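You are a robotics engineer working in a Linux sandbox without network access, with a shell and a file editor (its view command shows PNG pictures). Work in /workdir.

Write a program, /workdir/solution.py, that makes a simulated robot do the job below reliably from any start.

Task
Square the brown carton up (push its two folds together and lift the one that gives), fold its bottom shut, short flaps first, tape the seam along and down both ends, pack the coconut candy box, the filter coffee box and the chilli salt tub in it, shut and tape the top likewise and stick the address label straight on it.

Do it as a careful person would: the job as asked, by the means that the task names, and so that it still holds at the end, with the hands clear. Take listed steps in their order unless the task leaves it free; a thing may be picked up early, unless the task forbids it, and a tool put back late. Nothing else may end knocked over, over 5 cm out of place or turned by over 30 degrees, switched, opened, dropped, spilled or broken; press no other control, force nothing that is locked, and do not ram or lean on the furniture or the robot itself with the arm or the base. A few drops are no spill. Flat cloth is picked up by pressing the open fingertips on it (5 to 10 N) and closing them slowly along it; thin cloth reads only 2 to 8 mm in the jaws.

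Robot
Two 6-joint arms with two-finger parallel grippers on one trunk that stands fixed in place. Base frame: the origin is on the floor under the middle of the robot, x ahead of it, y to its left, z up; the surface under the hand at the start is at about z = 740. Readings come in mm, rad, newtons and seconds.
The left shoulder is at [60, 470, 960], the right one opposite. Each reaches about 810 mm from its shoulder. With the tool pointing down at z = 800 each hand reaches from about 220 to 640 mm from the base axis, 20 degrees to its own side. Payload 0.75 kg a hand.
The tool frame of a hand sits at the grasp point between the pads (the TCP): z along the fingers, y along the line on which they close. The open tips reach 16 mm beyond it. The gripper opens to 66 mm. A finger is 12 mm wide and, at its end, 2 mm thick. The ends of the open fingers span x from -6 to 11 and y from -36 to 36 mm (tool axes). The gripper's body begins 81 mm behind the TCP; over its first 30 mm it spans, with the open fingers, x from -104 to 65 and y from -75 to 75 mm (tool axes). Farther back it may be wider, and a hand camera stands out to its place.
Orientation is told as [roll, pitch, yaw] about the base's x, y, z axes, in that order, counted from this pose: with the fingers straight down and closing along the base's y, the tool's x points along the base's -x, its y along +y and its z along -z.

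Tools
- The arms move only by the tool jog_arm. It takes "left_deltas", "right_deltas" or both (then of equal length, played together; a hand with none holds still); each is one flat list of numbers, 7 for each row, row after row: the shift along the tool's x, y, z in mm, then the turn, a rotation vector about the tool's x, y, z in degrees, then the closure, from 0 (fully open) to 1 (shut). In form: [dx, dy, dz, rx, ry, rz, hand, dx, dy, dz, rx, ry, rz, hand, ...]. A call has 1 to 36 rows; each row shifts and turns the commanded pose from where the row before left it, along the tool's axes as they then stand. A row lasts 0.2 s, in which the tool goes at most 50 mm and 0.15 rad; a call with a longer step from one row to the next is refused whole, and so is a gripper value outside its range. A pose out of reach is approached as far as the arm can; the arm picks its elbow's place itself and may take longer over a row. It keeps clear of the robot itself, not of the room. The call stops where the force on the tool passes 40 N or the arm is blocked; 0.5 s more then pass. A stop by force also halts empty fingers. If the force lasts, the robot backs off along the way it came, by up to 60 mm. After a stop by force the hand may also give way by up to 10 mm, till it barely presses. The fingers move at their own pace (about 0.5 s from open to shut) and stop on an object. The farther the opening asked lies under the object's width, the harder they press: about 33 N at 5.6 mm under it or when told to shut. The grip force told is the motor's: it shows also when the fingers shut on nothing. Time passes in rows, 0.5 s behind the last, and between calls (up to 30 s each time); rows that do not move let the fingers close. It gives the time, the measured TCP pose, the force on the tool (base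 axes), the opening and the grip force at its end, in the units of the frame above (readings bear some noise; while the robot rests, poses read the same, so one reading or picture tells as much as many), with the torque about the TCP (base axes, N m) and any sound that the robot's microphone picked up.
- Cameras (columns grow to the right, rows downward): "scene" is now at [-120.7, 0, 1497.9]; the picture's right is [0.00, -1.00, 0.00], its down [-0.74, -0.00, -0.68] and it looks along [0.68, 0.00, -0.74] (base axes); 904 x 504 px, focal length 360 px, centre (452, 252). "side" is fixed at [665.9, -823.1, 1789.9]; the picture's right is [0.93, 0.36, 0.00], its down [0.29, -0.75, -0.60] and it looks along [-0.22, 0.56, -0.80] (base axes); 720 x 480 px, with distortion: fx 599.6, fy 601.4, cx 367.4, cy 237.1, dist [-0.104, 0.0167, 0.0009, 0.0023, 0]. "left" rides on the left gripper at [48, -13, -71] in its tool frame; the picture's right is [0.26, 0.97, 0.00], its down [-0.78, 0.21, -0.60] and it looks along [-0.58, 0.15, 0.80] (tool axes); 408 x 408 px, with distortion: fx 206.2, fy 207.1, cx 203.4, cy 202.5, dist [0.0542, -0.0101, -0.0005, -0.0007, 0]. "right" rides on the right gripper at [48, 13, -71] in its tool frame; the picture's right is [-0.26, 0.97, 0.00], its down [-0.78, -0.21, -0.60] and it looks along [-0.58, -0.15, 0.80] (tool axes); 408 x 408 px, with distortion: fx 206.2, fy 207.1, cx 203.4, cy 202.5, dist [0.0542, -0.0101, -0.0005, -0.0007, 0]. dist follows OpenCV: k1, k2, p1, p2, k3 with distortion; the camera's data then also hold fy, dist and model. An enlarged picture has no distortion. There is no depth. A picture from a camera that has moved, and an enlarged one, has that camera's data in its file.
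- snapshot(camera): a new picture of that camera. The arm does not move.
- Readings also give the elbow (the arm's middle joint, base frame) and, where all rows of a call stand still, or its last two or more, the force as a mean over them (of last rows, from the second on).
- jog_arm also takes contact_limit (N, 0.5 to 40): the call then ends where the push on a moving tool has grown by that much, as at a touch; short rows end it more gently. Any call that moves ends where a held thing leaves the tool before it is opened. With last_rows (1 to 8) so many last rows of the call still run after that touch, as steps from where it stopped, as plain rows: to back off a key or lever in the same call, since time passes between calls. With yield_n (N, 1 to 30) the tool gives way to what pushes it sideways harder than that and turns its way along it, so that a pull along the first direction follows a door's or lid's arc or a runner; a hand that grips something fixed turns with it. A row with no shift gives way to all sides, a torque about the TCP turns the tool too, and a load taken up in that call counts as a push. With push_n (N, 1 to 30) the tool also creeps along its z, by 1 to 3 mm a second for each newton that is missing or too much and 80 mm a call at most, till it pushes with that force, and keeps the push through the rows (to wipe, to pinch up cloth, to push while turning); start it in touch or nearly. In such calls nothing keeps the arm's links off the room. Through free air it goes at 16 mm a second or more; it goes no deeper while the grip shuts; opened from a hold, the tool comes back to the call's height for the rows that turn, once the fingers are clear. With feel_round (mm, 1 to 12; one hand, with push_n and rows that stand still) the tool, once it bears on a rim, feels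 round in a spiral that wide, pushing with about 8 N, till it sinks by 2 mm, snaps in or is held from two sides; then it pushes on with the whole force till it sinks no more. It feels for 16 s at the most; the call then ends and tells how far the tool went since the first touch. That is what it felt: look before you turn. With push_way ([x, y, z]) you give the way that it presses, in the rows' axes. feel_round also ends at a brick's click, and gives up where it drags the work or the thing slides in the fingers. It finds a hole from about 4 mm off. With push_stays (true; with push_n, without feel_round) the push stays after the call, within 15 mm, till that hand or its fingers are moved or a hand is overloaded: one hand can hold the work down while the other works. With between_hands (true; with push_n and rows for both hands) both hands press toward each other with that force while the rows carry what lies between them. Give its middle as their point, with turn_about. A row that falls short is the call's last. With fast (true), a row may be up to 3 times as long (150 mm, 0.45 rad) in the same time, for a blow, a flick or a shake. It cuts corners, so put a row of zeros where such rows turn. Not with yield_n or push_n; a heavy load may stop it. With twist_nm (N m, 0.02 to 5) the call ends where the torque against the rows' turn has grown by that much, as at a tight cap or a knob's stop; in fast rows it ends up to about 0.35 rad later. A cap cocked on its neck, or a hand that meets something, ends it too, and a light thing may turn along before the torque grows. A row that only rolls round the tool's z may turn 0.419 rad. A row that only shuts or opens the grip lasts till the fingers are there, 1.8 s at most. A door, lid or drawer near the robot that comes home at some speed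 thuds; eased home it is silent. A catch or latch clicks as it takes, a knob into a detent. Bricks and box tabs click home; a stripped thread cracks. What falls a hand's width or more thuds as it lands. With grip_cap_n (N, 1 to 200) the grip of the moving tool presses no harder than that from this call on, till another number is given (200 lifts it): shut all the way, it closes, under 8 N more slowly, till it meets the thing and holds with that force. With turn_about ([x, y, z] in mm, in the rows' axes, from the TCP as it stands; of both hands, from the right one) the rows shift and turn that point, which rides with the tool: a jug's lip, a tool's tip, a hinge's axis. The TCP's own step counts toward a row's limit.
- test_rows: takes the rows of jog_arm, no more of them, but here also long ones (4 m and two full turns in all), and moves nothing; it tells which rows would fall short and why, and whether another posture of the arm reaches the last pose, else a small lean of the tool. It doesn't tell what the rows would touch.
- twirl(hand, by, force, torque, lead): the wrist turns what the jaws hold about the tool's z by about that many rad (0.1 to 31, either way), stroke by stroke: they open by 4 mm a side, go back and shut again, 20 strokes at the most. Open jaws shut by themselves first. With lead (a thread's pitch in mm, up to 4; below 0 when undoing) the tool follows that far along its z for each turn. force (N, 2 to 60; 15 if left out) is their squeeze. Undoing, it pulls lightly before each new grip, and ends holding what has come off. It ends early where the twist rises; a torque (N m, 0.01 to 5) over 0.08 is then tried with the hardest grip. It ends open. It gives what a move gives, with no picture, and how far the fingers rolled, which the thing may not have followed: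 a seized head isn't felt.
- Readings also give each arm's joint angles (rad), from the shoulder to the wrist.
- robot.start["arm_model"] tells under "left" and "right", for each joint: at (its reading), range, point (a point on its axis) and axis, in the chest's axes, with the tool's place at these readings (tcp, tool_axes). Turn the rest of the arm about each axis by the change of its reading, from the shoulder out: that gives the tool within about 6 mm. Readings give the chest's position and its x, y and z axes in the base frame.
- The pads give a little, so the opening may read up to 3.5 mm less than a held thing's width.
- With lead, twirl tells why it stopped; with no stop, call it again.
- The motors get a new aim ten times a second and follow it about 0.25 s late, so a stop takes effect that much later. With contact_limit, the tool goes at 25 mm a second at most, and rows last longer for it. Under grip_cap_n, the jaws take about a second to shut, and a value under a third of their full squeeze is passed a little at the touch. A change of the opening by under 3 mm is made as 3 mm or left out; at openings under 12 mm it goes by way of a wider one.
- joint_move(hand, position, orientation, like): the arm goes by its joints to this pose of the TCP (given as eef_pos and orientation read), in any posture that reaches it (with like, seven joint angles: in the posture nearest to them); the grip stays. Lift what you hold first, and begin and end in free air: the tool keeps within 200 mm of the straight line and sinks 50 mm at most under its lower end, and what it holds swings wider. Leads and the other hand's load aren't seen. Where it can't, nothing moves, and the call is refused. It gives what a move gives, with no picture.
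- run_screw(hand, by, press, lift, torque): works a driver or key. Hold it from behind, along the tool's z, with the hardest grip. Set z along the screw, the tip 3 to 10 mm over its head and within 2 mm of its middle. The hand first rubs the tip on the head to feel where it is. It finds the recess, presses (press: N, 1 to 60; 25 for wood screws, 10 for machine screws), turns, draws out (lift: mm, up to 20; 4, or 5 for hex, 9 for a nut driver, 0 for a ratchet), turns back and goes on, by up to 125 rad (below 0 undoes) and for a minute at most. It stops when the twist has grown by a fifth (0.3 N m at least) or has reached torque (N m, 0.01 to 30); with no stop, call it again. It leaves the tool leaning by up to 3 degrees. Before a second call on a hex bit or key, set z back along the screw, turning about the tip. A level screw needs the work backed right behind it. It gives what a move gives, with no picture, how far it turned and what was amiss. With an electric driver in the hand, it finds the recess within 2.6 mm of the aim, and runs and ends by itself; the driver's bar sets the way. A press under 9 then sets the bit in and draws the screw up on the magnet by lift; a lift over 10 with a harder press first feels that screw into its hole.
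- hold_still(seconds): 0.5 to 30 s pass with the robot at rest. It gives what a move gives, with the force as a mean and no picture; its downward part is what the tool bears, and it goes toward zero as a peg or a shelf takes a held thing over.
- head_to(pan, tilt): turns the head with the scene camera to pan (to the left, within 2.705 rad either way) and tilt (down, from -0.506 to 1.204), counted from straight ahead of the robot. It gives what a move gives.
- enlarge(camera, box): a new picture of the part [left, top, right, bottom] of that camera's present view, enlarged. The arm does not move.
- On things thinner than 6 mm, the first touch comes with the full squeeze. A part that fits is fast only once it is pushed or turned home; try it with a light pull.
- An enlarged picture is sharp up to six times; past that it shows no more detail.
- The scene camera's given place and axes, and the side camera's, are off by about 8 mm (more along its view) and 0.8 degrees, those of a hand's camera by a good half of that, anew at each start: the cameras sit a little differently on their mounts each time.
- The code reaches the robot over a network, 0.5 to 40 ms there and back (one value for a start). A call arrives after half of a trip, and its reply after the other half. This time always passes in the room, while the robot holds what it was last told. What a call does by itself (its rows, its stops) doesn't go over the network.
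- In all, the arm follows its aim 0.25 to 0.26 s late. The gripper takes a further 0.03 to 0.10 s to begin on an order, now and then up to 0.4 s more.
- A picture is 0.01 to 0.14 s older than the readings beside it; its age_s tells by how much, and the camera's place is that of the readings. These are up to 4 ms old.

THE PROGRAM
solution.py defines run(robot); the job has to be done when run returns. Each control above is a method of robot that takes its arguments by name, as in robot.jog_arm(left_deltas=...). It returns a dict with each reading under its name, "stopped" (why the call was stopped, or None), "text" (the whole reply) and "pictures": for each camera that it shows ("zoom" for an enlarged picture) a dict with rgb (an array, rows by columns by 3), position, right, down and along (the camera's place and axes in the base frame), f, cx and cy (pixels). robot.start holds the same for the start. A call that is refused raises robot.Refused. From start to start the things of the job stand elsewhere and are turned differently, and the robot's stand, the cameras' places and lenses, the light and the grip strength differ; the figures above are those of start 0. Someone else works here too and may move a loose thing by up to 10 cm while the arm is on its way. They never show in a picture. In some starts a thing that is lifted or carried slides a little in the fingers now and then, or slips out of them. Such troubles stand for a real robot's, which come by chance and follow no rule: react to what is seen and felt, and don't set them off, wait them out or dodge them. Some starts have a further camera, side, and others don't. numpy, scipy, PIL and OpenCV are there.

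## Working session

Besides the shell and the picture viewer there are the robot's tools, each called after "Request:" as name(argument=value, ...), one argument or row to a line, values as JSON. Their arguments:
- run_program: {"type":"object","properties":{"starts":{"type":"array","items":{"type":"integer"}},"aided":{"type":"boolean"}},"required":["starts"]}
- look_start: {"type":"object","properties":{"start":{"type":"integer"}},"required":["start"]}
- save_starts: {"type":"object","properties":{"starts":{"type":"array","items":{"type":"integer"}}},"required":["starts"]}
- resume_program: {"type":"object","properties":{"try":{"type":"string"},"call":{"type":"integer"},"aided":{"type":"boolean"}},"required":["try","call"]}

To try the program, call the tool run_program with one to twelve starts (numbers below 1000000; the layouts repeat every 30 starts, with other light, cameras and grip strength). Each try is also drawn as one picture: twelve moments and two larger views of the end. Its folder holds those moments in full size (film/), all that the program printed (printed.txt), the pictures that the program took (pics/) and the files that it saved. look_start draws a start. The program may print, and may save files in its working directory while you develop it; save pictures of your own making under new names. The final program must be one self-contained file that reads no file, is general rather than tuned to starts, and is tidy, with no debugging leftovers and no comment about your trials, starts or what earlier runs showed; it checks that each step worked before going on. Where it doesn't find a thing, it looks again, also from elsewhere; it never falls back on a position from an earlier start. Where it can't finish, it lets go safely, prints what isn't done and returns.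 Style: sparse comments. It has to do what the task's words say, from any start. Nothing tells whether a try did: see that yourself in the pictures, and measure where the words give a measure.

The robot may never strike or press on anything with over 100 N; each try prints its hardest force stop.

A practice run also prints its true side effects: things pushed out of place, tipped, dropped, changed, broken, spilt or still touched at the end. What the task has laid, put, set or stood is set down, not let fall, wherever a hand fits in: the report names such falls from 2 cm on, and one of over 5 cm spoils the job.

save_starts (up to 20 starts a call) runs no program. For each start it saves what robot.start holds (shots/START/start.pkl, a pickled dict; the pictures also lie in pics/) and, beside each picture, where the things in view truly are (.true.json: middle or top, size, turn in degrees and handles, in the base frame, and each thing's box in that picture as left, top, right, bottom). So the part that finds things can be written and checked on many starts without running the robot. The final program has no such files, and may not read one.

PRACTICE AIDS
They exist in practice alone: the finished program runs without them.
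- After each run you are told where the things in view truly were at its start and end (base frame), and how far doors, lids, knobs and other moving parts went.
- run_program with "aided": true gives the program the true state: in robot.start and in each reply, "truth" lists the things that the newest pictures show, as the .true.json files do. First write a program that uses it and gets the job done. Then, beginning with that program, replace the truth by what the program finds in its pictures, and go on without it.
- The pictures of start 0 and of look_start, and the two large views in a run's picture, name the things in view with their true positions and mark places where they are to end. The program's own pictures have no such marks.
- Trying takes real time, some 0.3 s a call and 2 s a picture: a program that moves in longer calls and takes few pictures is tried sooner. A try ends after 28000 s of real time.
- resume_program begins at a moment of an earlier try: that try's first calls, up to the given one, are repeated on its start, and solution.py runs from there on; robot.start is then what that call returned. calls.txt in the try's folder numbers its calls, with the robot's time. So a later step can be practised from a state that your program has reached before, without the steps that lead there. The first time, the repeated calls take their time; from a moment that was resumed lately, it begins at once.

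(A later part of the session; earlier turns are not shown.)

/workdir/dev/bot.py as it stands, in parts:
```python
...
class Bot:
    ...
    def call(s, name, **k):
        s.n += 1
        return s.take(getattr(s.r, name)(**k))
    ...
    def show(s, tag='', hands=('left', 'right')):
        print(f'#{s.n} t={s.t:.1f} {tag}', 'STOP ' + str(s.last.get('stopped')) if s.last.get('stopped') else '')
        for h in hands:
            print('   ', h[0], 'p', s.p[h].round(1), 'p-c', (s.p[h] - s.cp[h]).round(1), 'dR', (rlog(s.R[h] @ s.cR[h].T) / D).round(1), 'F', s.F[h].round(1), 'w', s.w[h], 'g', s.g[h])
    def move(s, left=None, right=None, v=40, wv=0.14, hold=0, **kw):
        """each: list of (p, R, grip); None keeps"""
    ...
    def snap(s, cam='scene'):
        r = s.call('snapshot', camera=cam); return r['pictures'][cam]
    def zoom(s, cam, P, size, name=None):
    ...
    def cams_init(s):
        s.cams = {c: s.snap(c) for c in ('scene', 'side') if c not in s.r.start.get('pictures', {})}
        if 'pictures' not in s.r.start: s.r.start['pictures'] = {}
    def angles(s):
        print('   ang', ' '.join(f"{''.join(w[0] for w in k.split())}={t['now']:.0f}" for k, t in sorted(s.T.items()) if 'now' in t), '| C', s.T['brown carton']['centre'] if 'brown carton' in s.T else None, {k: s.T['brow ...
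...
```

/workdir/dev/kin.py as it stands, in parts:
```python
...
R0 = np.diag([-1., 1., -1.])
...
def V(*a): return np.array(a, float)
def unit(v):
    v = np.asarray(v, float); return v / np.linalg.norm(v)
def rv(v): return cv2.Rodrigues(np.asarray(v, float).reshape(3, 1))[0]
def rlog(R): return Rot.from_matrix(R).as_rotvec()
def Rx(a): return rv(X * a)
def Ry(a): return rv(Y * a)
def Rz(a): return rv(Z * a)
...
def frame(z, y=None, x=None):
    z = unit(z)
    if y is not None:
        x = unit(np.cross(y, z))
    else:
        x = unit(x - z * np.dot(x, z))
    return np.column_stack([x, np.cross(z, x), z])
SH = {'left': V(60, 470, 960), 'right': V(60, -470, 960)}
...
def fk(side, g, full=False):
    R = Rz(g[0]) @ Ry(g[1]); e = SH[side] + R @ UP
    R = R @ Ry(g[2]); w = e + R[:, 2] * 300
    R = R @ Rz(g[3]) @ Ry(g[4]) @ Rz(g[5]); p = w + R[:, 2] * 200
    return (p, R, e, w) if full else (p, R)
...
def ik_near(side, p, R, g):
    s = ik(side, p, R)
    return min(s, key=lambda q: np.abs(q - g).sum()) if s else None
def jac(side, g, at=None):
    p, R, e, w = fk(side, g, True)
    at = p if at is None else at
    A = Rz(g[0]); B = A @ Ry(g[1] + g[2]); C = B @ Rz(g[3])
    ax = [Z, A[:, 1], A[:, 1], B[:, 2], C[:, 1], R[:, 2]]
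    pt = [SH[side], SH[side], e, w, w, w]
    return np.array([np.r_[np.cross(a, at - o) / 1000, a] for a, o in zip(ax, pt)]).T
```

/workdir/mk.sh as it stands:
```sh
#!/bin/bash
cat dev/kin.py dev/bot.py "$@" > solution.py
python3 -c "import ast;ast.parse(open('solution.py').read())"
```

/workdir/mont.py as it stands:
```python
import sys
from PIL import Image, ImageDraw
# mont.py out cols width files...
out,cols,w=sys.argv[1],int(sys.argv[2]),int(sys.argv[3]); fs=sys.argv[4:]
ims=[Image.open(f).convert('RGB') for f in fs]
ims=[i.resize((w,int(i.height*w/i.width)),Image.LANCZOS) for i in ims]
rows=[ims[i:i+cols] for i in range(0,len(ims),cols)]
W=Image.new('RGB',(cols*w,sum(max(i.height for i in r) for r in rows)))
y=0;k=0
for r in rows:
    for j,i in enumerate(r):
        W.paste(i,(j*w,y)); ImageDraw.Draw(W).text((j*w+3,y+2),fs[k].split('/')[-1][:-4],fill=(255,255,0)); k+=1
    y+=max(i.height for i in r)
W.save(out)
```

```bash
cd /workdir; cat > /tmp/a.py <<'E'
import sys,pickle
exec(open('dev/kin.py').read())
from scipy.optimize import least_squares
L=pickle.load(open('runs/010_start14/o.pkl','rb'))
s0=pickle.load(open('shots/14/start.pkl','rb'))
for hh in SH:
  p0=V(*s0[hh+'_eef_pos']); print(p0,s0[hh+'_orientation'],s0[hh+'_wrist_force'],s0[hh+'_torque'])
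  S=[l for l in L if l[0]==hh]
  T=np.array([-jac(h,g).T@np.r_[F,tq] for h,cp,cR,p,R,g,F,tq in S])
  def err(x):
    Q=rv(x[3:6]); return np.array([ik_near(h,p0+x[:3]+Q@(cp-p0),Q@cR,g)-g for h,cp,cR,p,R,g,F,tq in S])
  def res(x): return (err(x)-T*x[6:12]-x[12:18]*0).ravel()*1000
  r=least_squares(res,np.r_[np.zeros(6),np.ones(6)*.01,np.zeros(6)],loss='soft_l1')
  print(r.x[:3],r.x[3:6]*1000,'K',1/r.x[6:12],r.fun.reshape(-1,6).std(0))
  E=err(r.x)
  for i in range(12): print((E[i]*1000).round(),T[i])
E
python3 /tmp/a.py
```

```text
[ 311.3  168.4 1062.9] [0.016, 0.014, -0.002] [1.2, -0.4, 0.3] [0.01, 0.02, 0.01]
[-0.92  0.37  2.6 ] [-11.2    0.41  -2.36] K [   516.55    295.87    308.26   -602.12 -10076.91     19.58] [4.91 7.27 5.41 6.57 4.52 7.6 ]
[  5. -10.   9.  -1.  -5.   4.] [-0.26 -0.16  1.55  0.23  0.92  0.02]
[  7. -11.   6.  -2.  -1.   4.] [-0.64 -0.31  1.44  0.16  1.09 -0.03]
[  3. -11.   4.   8.   5.  -1.] [-1.18  0.12  2.48  0.12  1.46 -0.02]
[  0.   9. -14.  -1.   6.   5.] [ 0.29 -0.74 -2.99 -0.4  -1.51 -0.07]
[  6.   4. -11.  -1.  -0.   5.] [ 0.98 -0.62 -2.74 -0.09 -1.44  0.06]
[ 1. -7.  6. -6. -1. 14.] [-0.67  0.3   2.36  0.25  1.3   0.08]
[ 5. -1. -4. -6. -2.  7.] [ 1.38 -0.16 -2.29 -0.61 -1.32  0.06]
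[ -5. -14.   8.  -7.  -4.   1.] [-1.72 -0.62  2.04  0.32  1.61 -0.08]
[ -4.   6. -11.  -7.   2.   0.] [ 0.94  0.22 -2.01 -0.95 -1.19 -0.13]
[ 4. -5. -1.  8.  6. -6.] [-0.45  0.11  2.45  0.15  1.4  -0.07]
[ -6.  -4. -18.   8.   8.  -5.] [-0.02 -1.03 -1.   -0.16  0.17 -0.08]
[-10.  -7.  -1.   6.   5. -10.] [-0.52  0.18  2.47  0.03  1.58 -0.04]
[ 336.7 -104.3 1026.3] [-0.017, 0.014, 0.005] [-0.4, 0.1, 0.1] [-0.04, 0.03, 0.0]
[-0.87 -0.34  3.76] [13.59 -1.89 -2.73] K [ 297.49  393.2   298.51  411.41 1126.56   25.87] [6.45 8.17 3.96 6.33 4.17 7.78]
[ -8.  -1.  -4.   1.  -3. -10.] [-0.76 -0.38 -2.32  0.22 -1.14 -0.09]
[ 5. -2. -3.  3. -4. -4.] [-0.42 -0.65 -2.41  0.59 -1.06 -0.02]
[  8. -15.   7.  -1.  -6.  -2.] [ 0.78 -0.09  2.12 -0.19  1.33 -0.1 ]
[ 11.   3. -14. -18.  -3.  29.] [ 0.23 -0.73 -2.89  0.25 -1.52  0.02]
[  9. -13.  -2. -14.   4.  26.] [ 0.24 -0.17  2.26 -0.02  1.42  0.01]
[ -2.  -1. -12.  -1.   0.   4.] [-0.76 -1.01 -3.34 -0.13 -1.71 -0.04]
[  3. -14.   3.   4.  -0.  -4.] [ 0.48 -0.1   1.9  -0.06  0.95 -0.13]
[ 0. -3. -1. 14.  3. -5.] [0.65 0.95 1.94 0.22 0.57 0.07]
[-1. -3. -8.  5. -6. -2.] [ 0.19 -0.03 -1.89 -0.14 -1.   -0.1 ]
[ -2.  -0. -14.   4.   2.  -0.] [-0.79 -0.58 -2.88  0.67 -1.7  -0.06]
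[  5. -20.   6.  -0.   2.  14.] [ 1.11 -0.29  2.62 -0.3   2.14  0.08]
[  6.   1. -12.  -0.  -0.  -3.] [-0.35 -0.64 -2.59  0.48 -1.46 -0.06]
```

```bash
cd /workdir; cat > dev/e2.py <<'E'
def tip(P,R): return (V(*P)-R[:,2]*16-R[:,0]*3,R,1)
KJ=V(60,260,220,12,40,10)
def loaded(h,w,F,g):
    p,R=w[:2]; q=ik_near(h,p,R,g)
    q=q+jac(h,q,p+R[:,2]*14).T@np.r_[F,0,0,0]/KJ
    return fk(h,q)+(w[2],)
def run(robot):
    b = Bot(robot); b.cams_init()
    RR=frame(V(0,0.37,-0.93),x=-Y)
    RL=frame(V(0.15,-0.5,-0.85),x=-X)
    b.move(left=tip((400,55,880),RL), right=tip((400,-356,880),RR))
    b.move(left=tip((400,55,738),RL), right=tip((400,-356,738),RR),v=20)
    def go(f,h,v=10):
        L=tip((400,42,741),RL); Rr=tip((400,-342+h*h/760,741+h),RR); d=unit(L[0]-Rr[0])
        b.move(left=loaded('left',L,-d*f,b.g['left']),right=loaded('right',Rr,d*f,b.g['right']),v=v,hold=2)
        b.show(f'{f} {h}'); print('     err',b.p['left']-L[0],b.p['right']-Rr[0],rlog(b.R['left']@RL.T)/D,rlog(b.R['right']@RR.T)/D, b.tq)
        b.snap(); b.angles()
    go(10,0); go(10,40)
    for f in (16,20,24,28,32):
        go(f,40)
        if b.T['left wall']['now']>8: break
    go(5,60)
    for k,a in enumerate((35,60,90,105,120)):
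        r=150
        b.move(right=tip((400,-180-r*math.cos(a*D)-0,741+r*math.sin(a*D)),RR),v=15); b.show(str(a),['right'])
        b.snap(); b.angles()
        if a in (90,): b.zoom('scene',V(400,-130,800),380,f's{2+k}')
    b.move(right=tip((400,-280,900),RR),v=15)
    b.snap(); b.angles()
    b.call('hold_still',seconds=5)
    b.snap(); b.angles()
    b.zoom('scene',V(400,-130,800),380,'s9')
E
./mk.sh dev/e2.py
```

```text
(no output)
```

Request:
run_program(
  starts=[14],
  aided=true,
)

```text
start 14: the program ran to its end; ended at 28 s after 26 calls; force stops 0; side effects: parcel back is still touched; picture: runs/011_start14/film.png
truly, at the start (base frame, mm): brown carton middle [400.0, -70.0, 742.0], turned -90.0 degrees; coconut candy box middle [340.0, 151.0, 757.0], turned -47.0 degrees; brown carton inside top [355.0, -70.0, 823.0], turned -90.0 degrees; filter coffee box middle [300.0, 336.0, 760.0], turned 100.0 degrees; chilli salt tub middle [428.0, 280.0, 763.0], turned 5.0 degrees; address label middle [505.0, 210.0, 815.0], turned -90.0 degrees; brown carton left bottom flap middle [313.0, -40.0, 748.0], turned to 0.0 degrees (shut 90.0, open 0.0); brown carton front bottom flap middle [309.0, -70.0, 742.0], turned to 0.0 degrees (shut 90.0, open 0.0); brown carton left wall middle [400.0, -40.0, 748.0], turned to 2.0 degrees (shut 90.0, open 0.0); brown carton back bottom flap middle [309.0, -230.0, 751.0], turned to 0.0 degrees (shut 90.0, open 0.0); brown carton back wall middle [400.0, -230.0, 751.0], turned to 178.0 degrees (shut 90.0, open 0.0); brown carton right bottom flap middle [313.0, -260.0, 745.0], turned to -0.0 degrees (shut 90.0, open 0.0); brown carton left top flap middle [487.0, -40.0, 748.0], turned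 to 0.0 degrees (shut 90.0, open 0.0); brown carton front top flap middle [491.0, -70.0, 742.0], turned to 0.0 degrees (shut 90.0, open 0.0); brown carton right wall middle [400.0, -260.0, 745.0], turned to 2.0 degrees (shut 90.0, open 0.0); brown carton back top flap middle [491.0, -230.0, 751.0], turned to 0.0 degrees (shut 90.0, open 0.0)
truly, at the end (base frame, mm): brown carton middle [417.0, -240.0, 744.0], turned -80.0 degrees; coconut candy box middle [340.0, 151.0, 757.0], turned -47.0 degrees; brown carton inside top [369.0, -249.0, 824.0], turned -80.0 degrees; filter coffee box middle [300.0, 336.0, 760.0], turned 100.0 degrees; chilli salt tub middle [428.0, 280.0, 763.0], turned 5.0 degrees; address label middle [505.0, 210.0, 815.0], turned -90.0 degrees; brown carton back wall middle [411.0, -253.0, 907.0], turned to 94.4 degrees (shut 90.0, open 0.0); brown carton back bottom flap middle [322.0, -269.0, 903.0], turned to 0.1 degrees (shut 90.0, open 0.0); brown carton back top flap middle [501.0, -238.0, 911.0], turned to 0.0 degrees (shut 90.0, open 0.0); brown carton right wall middle [433.0, -357.0, 826.0], turned to 85.6 degrees (shut 90.0, open 0.0); brown carton right bottom flap middle [347.0, -372.0, 821.0], turned to 0.1 degrees (shut 90.0, open 0.0); brown carton right top flap middle [519.0, -342.0, 829.0], turned to 0.0 degrees (shut 90.0, open 0.0); brown carton left wall middle [395.0, -137.0, 826.0], turned to 85.6 degrees (shut 90.0, open 0.0); brown carton left bottom flap middle [309.0, -152.0, 822.0], turned to -0.0 degrees (shut 90.0, open 0.0); brown carton left top flap middle [481.0, -122.0, 830.0], turned to 0.0 degrees (shut 90.0, open 0.0); brown carton front bottom flap middle [327.0, -256.0, 742.0], turned to 2.6 degrees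 (shut 90.0, open 0.0)
truly, parts that move: brown carton left bottom flap turns from 90 (shut) to 0 (open) degrees: 0 at the start, 0 to 0 on the way, -0 at the end; brown carton front bottom flap turns from 90 (shut) to 0 (open) degrees: 0 at the start, 0 to 2.6 on the way, 2.6 at the end; brown carton left wall turns from 90 (shut) to 0 (open) degrees: 2 at the start, 2 to 123.2 on the way, 85.6 at the end; brown carton back bottom flap turns from 90 (shut) to 0 (open) degrees: 0 at the start, 0 to 0.1 on the way, 0.1 at the end; brown carton back wall turns from 90 (shut) to 0 (open) degrees: 178 at the start, 56.8 to 178 on the way, 94.4 at the end; brown carton right bottom flap turns from 90 (shut) to 0 (open) degrees: -0 at the start, -0 to 0.1 on the way, 0.1 at the end; brown carton left top flap turns from 90 (shut) to 0 (open) degrees: 0 at the start, 0 to 0 on the way, 0 at the end; brown carton front top flap turns from 90 (shut) to 0 (open) degrees: 0 at the start, 0 to 0 on the way, 0 at the end
43  2.69] [ 4.53  0.47 -6.48] {'left': array([ 0.37,  0.19, -0.48]), 'right': array([-0.51, -0.39, -0.19])}
   ang bbf=0 btf=0 bw=162 fbf=0 ftf=0 lbf=0 ltf=0 lw=18 rbf=-0 rtf=-0 rw=18 | C [408.0, -71.0, 742.0] {'yaw': -87.0, 'tilt': 0}
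#9 t=12.3 5 60 
    l p [407.4  52.7 760.1] p-c [16.1 16.4 -0.7] dR [0.4 0.2 2.1] F [ 0.8 10.7  4.5] w 0.0 g [-0.79  0.71  1.68 -0.81  0.35 -0.14]
    r p [ 399.2 -337.7  813.2] p-c [  2.1 -13.1  -6.4] dR [ 0.1  0.4 -2. ] F [ 2.  -8.4 -5.8] w 0.0 g [ 0.15  0.32  2.13  0.63  0.73 -1.86]
     err [6.84 2.45 5.08] [-0.8   2.69 -3.78] [-0.91  0.38  1.67] [ 2.05  0.95 -2.38] {'left': array([-0.14,  0.26, -0.21]), 'right': array([-0.09, -0.21, -0.08])}
   ang bbf=-0 btf=0 bw=159 fbf=0 ftf=0 lbf=-0 ltf=0 lw=21 rbf=0 rtf=-0 rw=21 | C [406.0, -72.0, 743.0] {'yaw': -89.0, 'tilt': 1}
#11 t=13.5 35 
    r p [ 405.1 -325.1  839.1] p-c [  5.1 -19.1  -3.9] dR [ 0.1  0.2 -2.7] F [ -1.7 -12.   -1.5] w 0.0 g [ 0.2   0.26  2.08  0.54  0.78 -1.71]
   ang bbf=-0 btf=0 bw=148 fbf=1 ftf=0 lbf=-0 ltf=0 lw=32 rbf=0 rtf=-0 rw=32 | C [405.0, -73.0, 742.0] {'yaw': -89.0, 'tilt': 0}
#13 t=15.0 60 
    r p [ 408.9 -273.9  890.7] p-c [  8.9 -15.8   3.8] dR [ 0.6 -1.  -2.4] F [ -1.8 -11.    5.5] w 0.0 g [ 0.34  0.19  1.98  0.47  0.87 -1.48]
   ang bbf=-0 btf=0 bw=120 fbf=1 ftf=0 lbf=-0 ltf=0 lw=60 rbf=0 rtf=-0 rw=60 | C [405.0, -74.0, 743.0] {'yaw': -89.0, 'tilt': 1}
#15 t=16.9 90 
    r p [ 421.9 -216.8  913.8] p-c [ 21.9 -33.7   6.8] dR [-0.3 -1.5 -4.2] F [ -4.7 -19.    8.6] w 0.0 g [ 0.47  0.24  1.81  0.39  0.91 -1.24]
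   ang bbf=0 btf=-0 bw=94 fbf=1 ftf=0 lbf=-0 ltf=0 lw=86 rbf=0 rtf=-0 rw=86 | C [411.0, -88.0, 742.0] {'yaw': -86.0, 'tilt': 0}
#18 t=18.3 105 
    r p [ 400.9 -150.2  904.2] p-c [ 0.9 -5.9  2.3] dR [ 0.1 -0.2 -0.5] F [-6.5 -6.5  1.9] w 0.0 g [ 0.63  0.32  1.72  0.39  0.9  -1.15]
   ang bbf=0 btf=0 bw=63 fbf=1 ftf=0 lbf=-0 ltf=0 lw=117 rbf=0 rtf=0 rw=117 | C [417.0, -162.0, 742.0] {'yaw': -83.0, 'tilt': 0}
#20 t=19.5 120 
    r p [ 409.8 -121.3  895.1] p-c [  9.8 -13.2   8.2] dR [ 0.3 -0.6 -1.6] F [ -3.7 -10.7   6.7] w 0.0 g [ 0.67  0.4   1.63  0.37  0.89 -1.08]
   ang bbf=0 btf=0 bw=57 fbf=1 ftf=0 lbf=-0 ltf=0 lw=123 rbf=0 rtf=0 rw=123 | C [429.0, -179.0, 742.0] {'yaw': -81.0, 'tilt': 0}
   ang bbf=0 btf=0 bw=94 fbf=2 ftf=0 lbf=-0 ltf=0 lw=86 rbf=0 rtf=0 rw=86 | C [417.0, -240.0, 744.0] {'yaw': -80.0, 'tilt': 2}
   ang bbf=0 btf=0 bw=94 fbf=3 ftf=0 lbf=-0 ltf=0 lw=86 rbf=0 rtf=0 rw=86 | C [417.0, -240.0, 744.0] {'yaw': -80.0, 'tilt': 3}
```

```bash
cd /workdir; head -22 runs/011_start14/printed.txt | cut -c1-150; python3 mont.py v/a.png 2 700 runs/011_start14/s[49].png
```

```text
#3 t=7.0 10 0 
    l p [403.7  55.6 760.2] p-c [23.7 31.9 -3.9] dR [1.7 0.6 2.9] F [-10.8  28.6  12.7] w 0.0 g [-0.79  0.7   1.69 -0.81  0.36 -0.15]
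    r p [ 403.9 -343.9  758.7] p-c [  9.8 -27.9  -3.4] dR [-0.7 -1.  -2.9] F [  2.7 -17.8  -1.4] w 0.0 g [ 0.13  0.47  2.13  0.79  0.6  -2.06]
     err [3.14 5.35 5.18] [3.9  1.23 1.72] [-0.53  1.22  1.84] [ 2.37  0.14 -3.34] {'left': array([ 0.19,  0.14, -0.12]), 'right': array([-0.27,  0.05
   ang bbf=0 btf=0 bw=178 fbf=0 ftf=0 lbf=0 ltf=0 lw=2 rbf=-0 rtf=-0 rw=2 | C [405.0, -69.0, 742.0] {'yaw': -89.0, 'tilt': 0}
#5 t=9.0 10 40 
    l p [407.2  54.7 760. ] p-c [26.3 31.8 -5.8] dR [1.7 0.7 3.1] F [-6.4 23.   8.4] w 0.0 g [-0.78  0.71  1.68 -0.81  0.36 -0.15]
    r p [ 402.3 -340.6  796.1] p-c [  8.3 -28.3  -6.2] dR [-0.6  0.1 -3.6] F [ -1.2 -17.3  -4. ] w 0.0 g [ 0.13  0.37  2.13  0.7   0.7  -1.92]
     err [6.64 4.45 4.98] [ 2.3   2.42 -0.88] [-0.76  1.19  2.22] [ 3.06  1.24 -4.38] {'left': array([ 0.26,  0.05, -0.15]), 'right': array([-0.17, -0
   ang bbf=0 btf=0 bw=165 fbf=0 ftf=0 lbf=0 ltf=0 lw=15 rbf=-0 rtf=-0 rw=15 | C [406.0, -70.0, 742.0] {'yaw': -88.0, 'tilt': 0}
#7 t=10.6 16 40 
    l p [407.4  54.1 760.4] p-c [ 39.2  47.  -12. ] dR [2.7 0.6 4.1] F [-3.  27.4  6.7] w 0.0 g [-0.78  0.71  1.68 -0.83  0.36 -0.14]
    r p [ 408.3 -338.4  802.7] p-c [ 18.6 -44.2  -3.1] dR [-1.3 -1.4 -5.3] F [ -0.7 -25.7   2.6] w 0.0 g [ 0.13  0.36  2.13  0.74  0.69 -1.92]
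     err [6.84 3.85 5.38] [8.3  4.62 5.72] [-1.19  1.43  2.69] [ 4.53  0.47 -6.48] {'left': array([ 0.37,  0.19, -0.48]), 'right': array([-0.51, -0.39
   ang bbf=0 btf=0 bw=162 fbf=0 ftf=0 lbf=0 ltf=0 lw=18 rbf=-0 rtf=-0 rw=18 | C [408.0, -71.0, 742.0] {'yaw': -87.0, 'tilt': 0}
#9 t=12.3 5 60 
    l p [407.4  52.7 760.1] p-c [16.1 16.4 -0.7] dR [0.4 0.2 2.1] F [ 0.8 10.7  4.5] w 0.0 g [-0.79  0.71  1.68 -0.81  0.35 -0.14]
    r p [ 399.2 -337.7  813.2] p-c [  2.1 -13.1  -6.4] dR [ 0.1  0.4 -2. ] F [ 2.  -8.4 -5.8] w 0.0 g [ 0.15  0.32  2.13  0.63  0.73 -1.86]
     err [6.84 2.45 5.08] [-0.8   2.69 -3.78] [-0.91  0.38  1.67] [ 2.05  0.95 -2.38] {'left': array([-0.14,  0.26, -0.21]), 'right': array([-0.09, -0
   ang bbf=-0 btf=0 bw=159 fbf=0 ftf=0 lbf=-0 ltf=0 lw=21 rbf=0 rtf=-0 rw=21 | C [406.0, -72.0, 743.0] {'yaw': -89.0, 'tilt': 1}
#11 t=13.5 35 
    r p [ 405.1 -325.1  839.1] p-c [  5.1 -19.1  -3.9] dR [ 0.1  0.2 -2.7] F [ -1.7 -12.   -1.5] w 0.0 g [ 0.2   0.26  2.08  0.54  0.78 -1.71]
```

View /workdir/v/a.png

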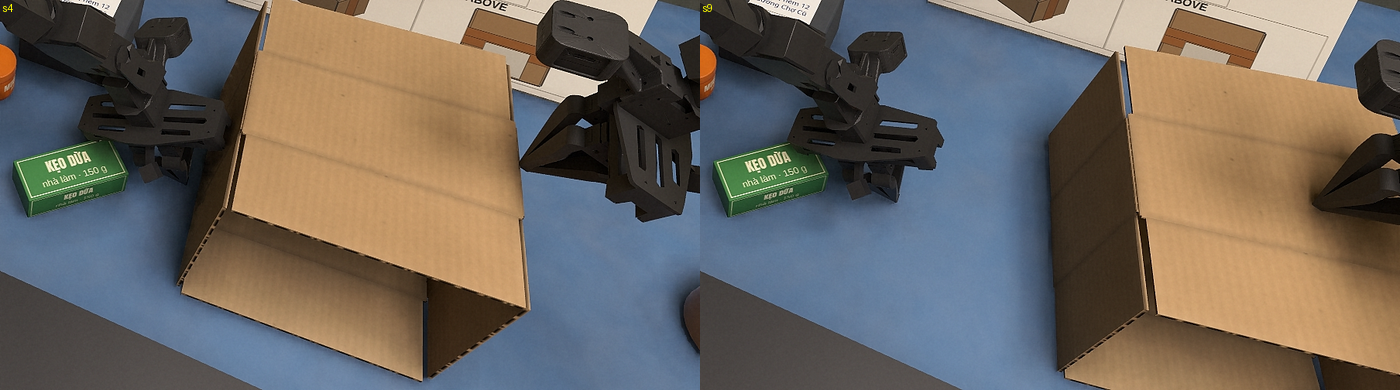

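```bash
cd /workdir
cat > dev/e5.py <<'E'
def run(robot):
    b = Bot(robot); b.cams_init()
    b.move(left=(V(300,450,1050),R0), right=(V(360,-480,950),R0))
    b.snap(); b.snap('right'); G=b.T['red tape gun']; Rg=Rz(G['yaw']*D); C=V(*G['centre'])
    P=C+Rg@V(-52,-17,0); R=Rg@R0
    b.move(right=(P+Z*100,R,0.2)); b.move(right=(P,R,0.2),v=20); b.show('',['right'])
    b.move(right=(b.cp['right']+P-b.p['right'],R,0.2)); b.show('',['right'])
    b.move(right=(None,None,1),hold=4); b.show('grip',['right']); print(b.last['right_grip_force'])
    b.zoom('side',P,250,'a0')
    def st():
        b.snap(); g=b.T['red tape gun']; print('   gun',g['centre'],g['yaw'],g['tilt'],g['handles'],'in tool',b.R['right'].T@(g['centre']-b.p['right']),b.R['right'].T@(g['handles'][0]-b.p['right']))
    st()
    b.move(right=(P+Z*60,),v=10,hold=3); b.show('lift',['right']); st()
    b.zoom('side',P,300,'a1')
    b.call('hold_still',seconds=5); st()
    b.move(right=(P+Z*200,),v=15); b.show('lift',['right']); st()
    R2=frame(V(0.7,0.7,0),x=Z)
    b.move(right=(V(380,-330,1020),R2),v=15,wv=0.08,hold=3); b.show('up',['right']); st()
    b.zoom('scene',b.p['right']-Z*60,400,'a2'); b.zoom('side',b.p['right']-Z*60,400,'a3')
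E
./mk.sh dev/e5.py
```

```text
(no output)
```

Request:
run_program(
  starts=[14],
  aided=true,
)

```text
start 14: the program ran to its end; ended at 28 s after 21 calls; force stops 0; side effects: parcel gun is still touched; picture: runs/012_start14/film.png
truly, at the start (base frame, mm): brown carton middle [400.0, -70.0, 742.0], turned -90.0 degrees; coconut candy box middle [340.0, 151.0, 757.0], turned -47.0 degrees; brown carton inside top [355.0, -70.0, 823.0], turned -90.0 degrees; filter coffee box middle [300.0, 336.0, 760.0], turned 100.0 degrees; chilli salt tub middle [428.0, 280.0, 763.0], turned 5.0 degrees; address label middle [505.0, 210.0, 815.0], turned -90.0 degrees; brown carton left bottom flap middle [313.0, -40.0, 748.0], turned to 0.0 degrees (shut 90.0, open 0.0); brown carton front bottom flap middle [309.0, -70.0, 742.0], turned to 0.0 degrees (shut 90.0, open 0.0); brown carton left wall middle [400.0, -40.0, 748.0], turned to 2.0 degrees (shut 90.0, open 0.0); brown carton back bottom flap middle [309.0, -230.0, 751.0], turned to 0.0 degrees (shut 90.0, open 0.0); brown carton back wall middle [400.0, -230.0, 751.0], turned to 178.0 degrees (shut 90.0, open 0.0); brown carton right bottom flap middle [313.0, -260.0, 745.0], turned to -0.0 degrees (shut 90.0, open 0.0); brown carton left top flap middle [487.0, -40.0, 748.0], turned to 0.0 degrees (shut 90.0, open 0.0); brown carton front top flap middle [491.0, -70.0, 742.0], turned to 0.0 degrees (shut 90.0, open 0.0); brown carton right wall middle [400.0, -260.0, 745.0], turned to 2.0 degrees (shut 90.0, open 0.0); brown carton back top flap middle [491.0, -230.0, 751.0], turned to 0.0 degrees (shut 90.0, open 0.0)
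truly, at the end (base frame, mm): brown carton middle [400.0, -70.0, 742.0], turned -90.0 degrees; coconut candy box middle [340.0, 151.0, 757.0], turned -47.0 degrees; brown carton inside top [355.0, -70.0, 823.0], turned -90.0 degrees; filter coffee box middle [300.0, 336.0, 760.0], turned 100.0 degrees; chilli salt tub middle [428.0, 280.0, 763.0], turned 5.0 degrees; address label middle [505.0, 210.0, 815.0], turned -90.0 degrees; red tape gun middle [427.0, -335.0, 970.0], turned 38.0 degrees; brown carton right wall middle [400.0, -260.0, 745.0], turned to 2.0 degrees (shut 90.0, open 0.0); brown carton back wall middle [400.0, -230.0, 751.0], turned to 178.0 degrees (shut 90.0, open 0.0); brown carton right bottom flap middle [313.0, -260.0, 745.0], turned to -0.0 degrees (shut 90.0, open 0.0); brown carton back bottom flap middle [309.0, -230.0, 751.0], turned to 0.0 degrees (shut 90.0, open 0.0); brown carton right top flap middle [488.0, -260.0, 745.0], turned to -0.0 degrees (shut 90.0, open 0.0); brown carton back top flap middle [491.0, -230.0, 751.0], turned to 0.0 degrees (shut 90.0, open 0.0); brown carton front bottom flap middle [309.0, -70.0, 742.0], turned to 0.0 degrees (shut 90.0, open 0.0); brown carton front top flap middle [491.0, -70.0, 742.0], turned to 0.0 degrees (shut 90.0, open 0.0); brown carton left wall middle [400.0, -40.0, 748.0], turned to 2.0 degrees (shut 90.0, open 0.0)
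truly, parts that move: brown carton left bottom flap turns from 90 (shut) to 0 (open) degrees: 0 at the start, 0 to 0 on the way, 0 at the end; brown carton front bottom flap turns from 90 (shut) to 0 (open) degrees: 0 at the start, 0 to 0 on the way, 0 at the end; brown carton left wall turns from 90 (shut) to 0 (open) degrees: 2 at the start, 2 to 2 on the way, 2 at the end; brown carton back bottom flap turns from 90 (shut) to 0 (open) degrees: 0 at the start, 0 to 0 on the way, 0 at the end; brown carton back wall turns from 90 (shut) to 0 (open) degrees: 178 at the start, 178 to 178 on the way, 178 at the end; brown carton right bottom flap turns from 90 (shut) to 0 (open) degrees: -0 at the start, -0 to -0 on the way, -0 at the end; brown carton left top flap turns from 90 (shut) to 0 (open) degrees: 0 at the start, 0 to 0 on the way, 0 at the end; brown carton front top flap turns from 90 (shut) to 0 (open) degrees: 0 at the start, 0 to 0 on the way, 0 at the end
#5 t=5.3  
    r p [ 373.4 -507.7  771.2] p-c [2.7 4.1 2.2] dR [ 1.3 -0.4 -0.5] F [ 2.3 -0.5  3.6] w 53.0 g [-0.13  0.33  2.24  0.04  0.56 -0.34]
#6 t=6.0  
    r p [ 371.7 -508.8  768.4] p-c [3.6 7.  1.6] dR [ 1.3 -0.5  0. ] F [1.7 0.  3.5] w 53.0 g [-0.14  0.34  2.25  0.04  0.55 -0.35]
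#7 t=7.7 grip 
    r p [ 371.7 -510.2  767.9] p-c [3.6 5.6 1.1] dR [ 1.1 -0.5  0.1] F [0.8 1.  6.4] w 22.4 g [-0.14  0.34  2.25  0.04  0.55 -0.35]
25.7
   gun [419.0, -486.0, 769.0] 10.0 0 [[330.0, -519.0, 769.0]] in tool [-50.82  15.55  -0.23] [42.58 -1.34 -1.63]
#10 t=10.5 lift 
    r p [ 361.8 -508.5  819.7] p-c [-8.9  3.3 -9.3] dR [1.3 1.9 0.1] F [ -0.2  -1.6 -10.1] w 21.6 g [-0.14  0.18  2.24  0.03  0.76 -0.33]
   gun [409.0, -480.0, 807.0] 14.0 15 [[325.0, -518.0, 830.0]] in tool [-51.81  19.47  11.75] [38.18 -2.65 -9.27]
   gun [411.0, -480.0, 808.0] 14.0 15 [[327.0, -518.0, 832.0]] in tool [-51.92  19.24  12.71] [37.97 -2.89 -9.81]
#15 t=18.9 lift 
    r p [ 364.6 -508.8  956.5] p-c [ -6.1   3.  -12.5] dR [1.2 2.1 0.5] F [-0.2 -0.4 -9.6] w 21.6 g [-0.14 -0.08  2.02  0.02  1.24 -0.33]
   gun [405.0, -477.0, 920.0] 17.0 40 [[341.0, -515.0, 979.0]] in tool [-46.69  22.93  35.63] [ 25.06  -1.19 -21.73]
#18 t=27.4 up 
    r p [ 381.2 -330.9 1014.3] p-c [ 1.2 -0.9 -5.7] dR [ 0.4  1.4 -0.3] F [ 5.9 -2.4 -5.6] w 21.6 g [-0.01 -0.16  2.71  2.26  1.16  0.47]
   gun [427.0, -335.0, 970.0] 38.0 130 [[368.0, -359.0, 1041.0]] in tool [-43.16  36.07  30.21] [ 26.56  10.11 -29.48]
```

```bash
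cd /workdir; python3 mont.py v/a.png 2 640 runs/012_start14/a[0-3].png
```

```text
(no output)
```

View /workdir/v/a.png

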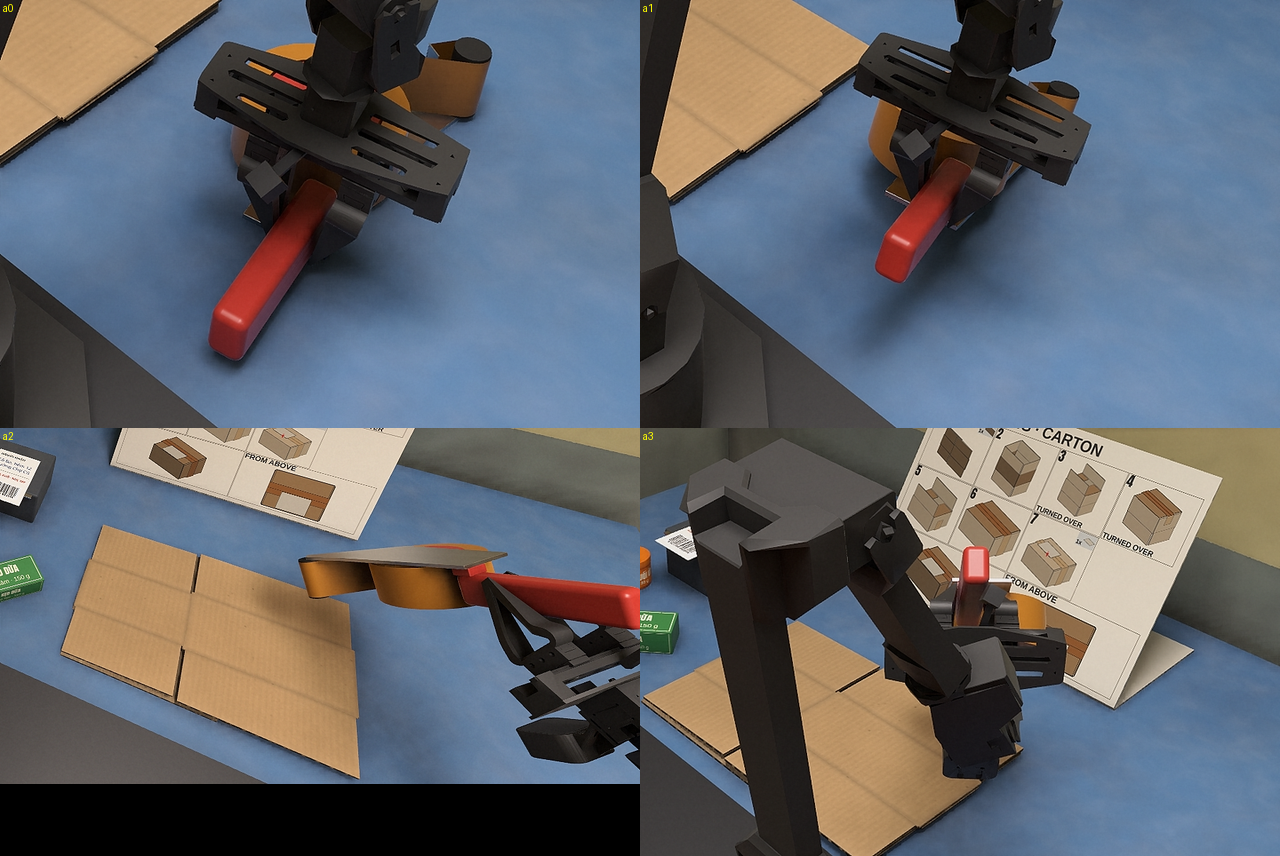

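```bash
cd /workdir
cat >> dev/bot.py <<'E'
from scipy.optimize import least_squares
def gun_true(b):
    g=b.T['red tape gun']; C=V(*g['centre']); H=V(*g['handles'][0])
    h='right'; best=None
    R1=getattr(b,'gunrel',None)
    R1=Rz(g['yaw']*D) if R1 is None else b.R[h]@R1
    def res(w):
        R=rv(w)@R1; hx=math.hypot(R[0,0],R[1,0])
        return np.r_[(R@V(-93.2,-17,0)-(H-C))/.5,(math.acos(np.clip(R[2,2],-1,1))/D-g['tilt'])/.4,hx*((math.atan2(R[1,0],R[0,0])/D-g['yaw']+180)%360-180)/.4,w/.3]
    r=least_squares(res,np.ones(3)*.01); R=rv(r.x)@R1
    b.gunrel=b.R[h].T@R
    return C,R
def gun_show(b,tag=''):
    b.snap(); C,R=gun_true(b); Rt=b.R['right']; P=C+R@V(140,-50,0)
    al=frame(X,y=Y)
    print(f'#{b.n} {tag} roller',P.round(1),'intool',(Rt.T@(P-b.p['right'])).round(1),'rel',(rlog(Rt.T@R@al)/D).round(1),'F',b.F['right'].round(1),'tq',b.tq['right'],'w',b.w['right'])
    return P,R
E
cat > dev/e5.py <<'E'
def run(robot):
    b = Bot(robot); b.cams_init()
    b.move(left=(V(300,450,1050),R0), right=(V(360,-480,950),R0))
    b.snap(); b.snap('right'); G=b.T['red tape gun']; Rg=Rz(G['yaw']*D); C=V(*G['centre'])
    P=C+Rg@V(-85,-17,0); R=Rg@Ry(-15*D)@R0
    b.move(right=(P+Z*100,R,0.2)); b.move(right=(P,R,0.2),v=20)
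    b.move(right=(b.cp['right']+P-b.p['right'],R,0.2)); b.show('',['right'])
    b.move(right=(None,None,1),hold=4); gun_show(b)
    N=C+Rg@V(150,-17,-29)
    for a,inc in ((20,15),(40,25),(50,40)):
        Q=N+Rg@Ry(a*D)@V(-235,0,29)
        b.move(right=(Q,Rg@Ry(-inc*D)@R0),v=15,wv=.08); gun_show(b,a)
    b.zoom('side',Q,400,'a0')
    b.move(right=(Q+Z*40,Rg@R0),v=15,wv=.08); b.move(right=(Q+Z*120,),v=15); gun_show(b,'hang')
    b.zoom('side',Q,400,'a1'); b.zoom('scene',Q,400,'a2')
E
./mk.sh dev/e5.py
```

```text
(no output)
```

Request:
run_program(
  starts=[14],
  aided=true,
)

```text
start 14: the program ran to its end; ended at 17 s after 20 calls; force stops 0; side effects: parcel gun is still touched; picture: runs/013_start14/film.png
truly, at the start (base frame, mm): brown carton middle [400.0, -70.0, 742.0], turned -90.0 degrees; coconut candy box middle [340.0, 151.0, 757.0], turned -47.0 degrees; brown carton inside top [355.0, -70.0, 823.0], turned -90.0 degrees; filter coffee box middle [300.0, 336.0, 760.0], turned 100.0 degrees; chilli salt tub middle [428.0, 280.0, 763.0], turned 5.0 degrees; address label middle [505.0, 210.0, 815.0], turned -90.0 degrees; brown carton left bottom flap middle [313.0, -40.0, 748.0], turned to 0.0 degrees (shut 90.0, open 0.0); brown carton front bottom flap middle [309.0, -70.0, 742.0], turned to 0.0 degrees (shut 90.0, open 0.0); brown carton left wall middle [400.0, -40.0, 748.0], turned to 2.0 degrees (shut 90.0, open 0.0); brown carton back bottom flap middle [309.0, -230.0, 751.0], turned to 0.0 degrees (shut 90.0, open 0.0); brown carton back wall middle [400.0, -230.0, 751.0], turned to 178.0 degrees (shut 90.0, open 0.0); brown carton right bottom flap middle [313.0, -260.0, 745.0], turned to -0.0 degrees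 (shut 90.0, open 0.0); brown carton left top flap middle [487.0, -40.0, 748.0], turned to 0.0 degrees (shut 90.0, open 0.0); brown carton front top flap middle [491.0, -70.0, 742.0], turned to 0.0 degrees (shut 90.0, open 0.0); brown carton right wall middle [400.0, -260.0, 745.0], turned to 2.0 degrees (shut 90.0, open 0.0); brown carton back top flap middle [491.0, -230.0, 751.0], turned to 0.0 degrees (shut 90.0, open 0.0)
truly, at the end (base frame, mm): brown carton middle [400.0, -70.0, 742.0], turned -90.0 degrees; coconut candy box middle [340.0, 151.0, 757.0], turned -47.0 degrees; brown carton inside top [355.0, -70.0, 823.0], turned -90.0 degrees; filter coffee box middle [300.0, 336.0, 760.0], turned 100.0 degrees; chilli salt tub middle [428.0, 280.0, 763.0], turned 5.0 degrees; address label middle [505.0, 210.0, 815.0], turned -90.0 degrees; red tape gun middle [474.0, -468.0, 954.0], turned 23.0 degrees; brown carton right wall middle [400.0, -260.0, 745.0], turned to 2.0 degrees (shut 90.0, open 0.0); brown carton right top flap middle [488.0, -260.0, 745.0], turned to -0.0 degrees (shut 90.0, open 0.0); brown carton back wall middle [400.0, -230.0, 751.0], turned to 178.0 degrees (shut 90.0, open 0.0); brown carton back top flap middle [491.0, -230.0, 751.0], turned to 0.0 degrees (shut 90.0, open 0.0); brown carton right bottom flap middle [313.0, -260.0, 745.0], turned to -0.0 degrees (shut 90.0, open 0.0); brown carton back bottom flap middle [309.0, -230.0, 751.0], turned to 0.0 degrees (shut 90.0, open 0.0); label feeder middle [531.0, 210.0, 777.0], turned -90.0 degrees
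truly, parts that move: brown carton left bottom flap turns from 90 (shut) to 0 (open) degrees: 0 at the start, 0 to 0 on the way, 0 at the end; brown carton front bottom flap turns from 90 (shut) to 0 (open) degrees: 0 at the start, 0 to 0 on the way, 0 at the end; brown carton left wall turns from 90 (shut) to 0 (open) degrees: 2 at the start, 2 to 2 on the way, 2 at the end; brown carton back bottom flap turns from 90 (shut) to 0 (open) degrees: 0 at the start, 0 to 0 on the way, 0 at the end; brown carton back wall turns from 90 (shut) to 0 (open) degrees: 178 at the start, 178 to 178 on the way, 178 at the end; brown carton right bottom flap turns from 90 (shut) to 0 (open) degrees: -0 at the start, -0 to -0 on the way, -0 at the end; brown carton left top flap turns from 90 (shut) to 0 (open) degrees: 0 at the start, 0 to 0 on the way, 0 at the end; brown carton front top flap turns from 90 (shut) to 0 (open) degrees: 0 at the start, 0 to 0 on the way, 0 at the end
#6 t=6.1  
    r p [ 338.8 -516.   767.9] p-c [4.  7.  1.2] dR [ 1.4 -0.8  0.4] F [ 1.4 -0.3  2.8] w 53.0 g [-0.26  0.22  2.55  0.83  0.19 -1.24]
#8  roller [ 566.5 -507.7  769. ] intool [-218.5  -30.3   59.4] rel [ -1.4 -74.1  -2.6] F [-2.   1.8  2. ] tq [-0.06 -0.22 -0.12] w 21.6
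#10 20 roller [ 575.4 -496.4  769.2] intool [-199.2  -27.8  119.3] rel [ -1.6 -58.3  -1.5] F [-0.8 -1.8 -9.7] tq [-0.18  0.07  0.01] w 21.8
#12 40 roller [ 602.5 -494.1  770.8] intool [-132.9  -29.7  195.6] rel [  0.1 -31.9  -6.2] F [-0.9 -1.2 -8.5] tq [-0.26  0.13  0.14] w 21.8
#14 50 roller [ 618.4 -496.5  768.2] intool [-37.2 -41.  233.9] rel [ 0.7 -5.6 -7.7] F [ 9.  -0.2 -3.6] tq [-0.12  0.4   0.07] w 21.8
#18 hang roller [ 535.2 -495.6  820.4] intool [-102.2  -16.6  217.1] rel [ -2.1 -22.9  -7.4] F [ 0.6 -1.4 -9.4] tq [-0.14  0.04  0.08] w 21.6
```

```bash
cd /workdir; cat >> dev/bot.py <<'E'
def tip(P,R): return (V(*P)-R[:,2]*16-R[:,0]*3,R,1)
def get_gun(b):
    b.move(right=(V(360,-480,950),R0,0))
    b.snap(); b.snap('right'); G=b.T['red tape gun']; Rg=Rz(G['yaw']*D); C=V(*G['centre'])
    P=C+Rg@V(-85,-17,0); R=Rg@Ry(-15*D)@R0
    b.move(right=(P+Z*100,R,0.2)); b.move(right=(P,R,0.2),v=20)
    b.move(right=(b.cp['right']+P-b.p['right'],R,0.2))
    b.move(right=(None,None,1),hold=4); gun_show(b)
    N=C+Rg@V(150,-17,-29)
    b.move(right=[(N+Rg@Ry(a*D)@V(-235,0,29),Rg@Ry(-inc*D)@R0) for a,inc in ((20,15),(40,10),(55,0),(70,0))],v=15,wv=.08)
    b.move(right=(b.cp['right']+Z*60-X*50,),v=15); P,R=gun_show(b)
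    for i in range(2):
        d=b.R['right'].T@R[:,0]; a=math.atan2(-d[0],d[2])
        b.move(right=(None,Rg@R0@Ry(-a if i==0 else -a-a0)),wv=.06,hold=2); a0=a; P,R=gun_show(b)
    b.move(right=(None,Rg@R0),wv=.06); return gun_show(b)
E
cat > dev/e5.py <<'E'
def run(robot):
    b = Bot(robot); b.cams_init()
    RL=frame(V(0.15,-0.5,-0.85),x=-X)
    b.move(left=tip((400,0,850),RL))
    P,R=get_gun(b)
    off=b.R['right'].T@(P-b.p['right'])
    b.move(left=tip((400,0,738),RL),v=15)
    def go(y,z,lean,**k):
        R=Rx(lean*D)@R0
        b.move(right=(V(400,y,z)-R@off,R),**k); gun_show(b,f'{y} {z} {lean}')
    go(-140,820,30,v=20,wv=.08)
    go(-140,770,30,v=10); b.zoom('side',V(400,-200,780),250,'a0')
    go(-140,760,30,v=5)
    go(-140,750,30,v=5)
    go(-170,750,30,v=5); b.zoom('side',V(400,-200,780),250,'a1')
    go(-220,750,30,v=5); 
    go(-280,750,30,v=5); b.zoom('side',V(400,-200,780),250,'a2');b.zoom('scene',V(400,-200,780),250,'a3')
E
./mk.sh dev/e5.py
```

```text
(no output)
```

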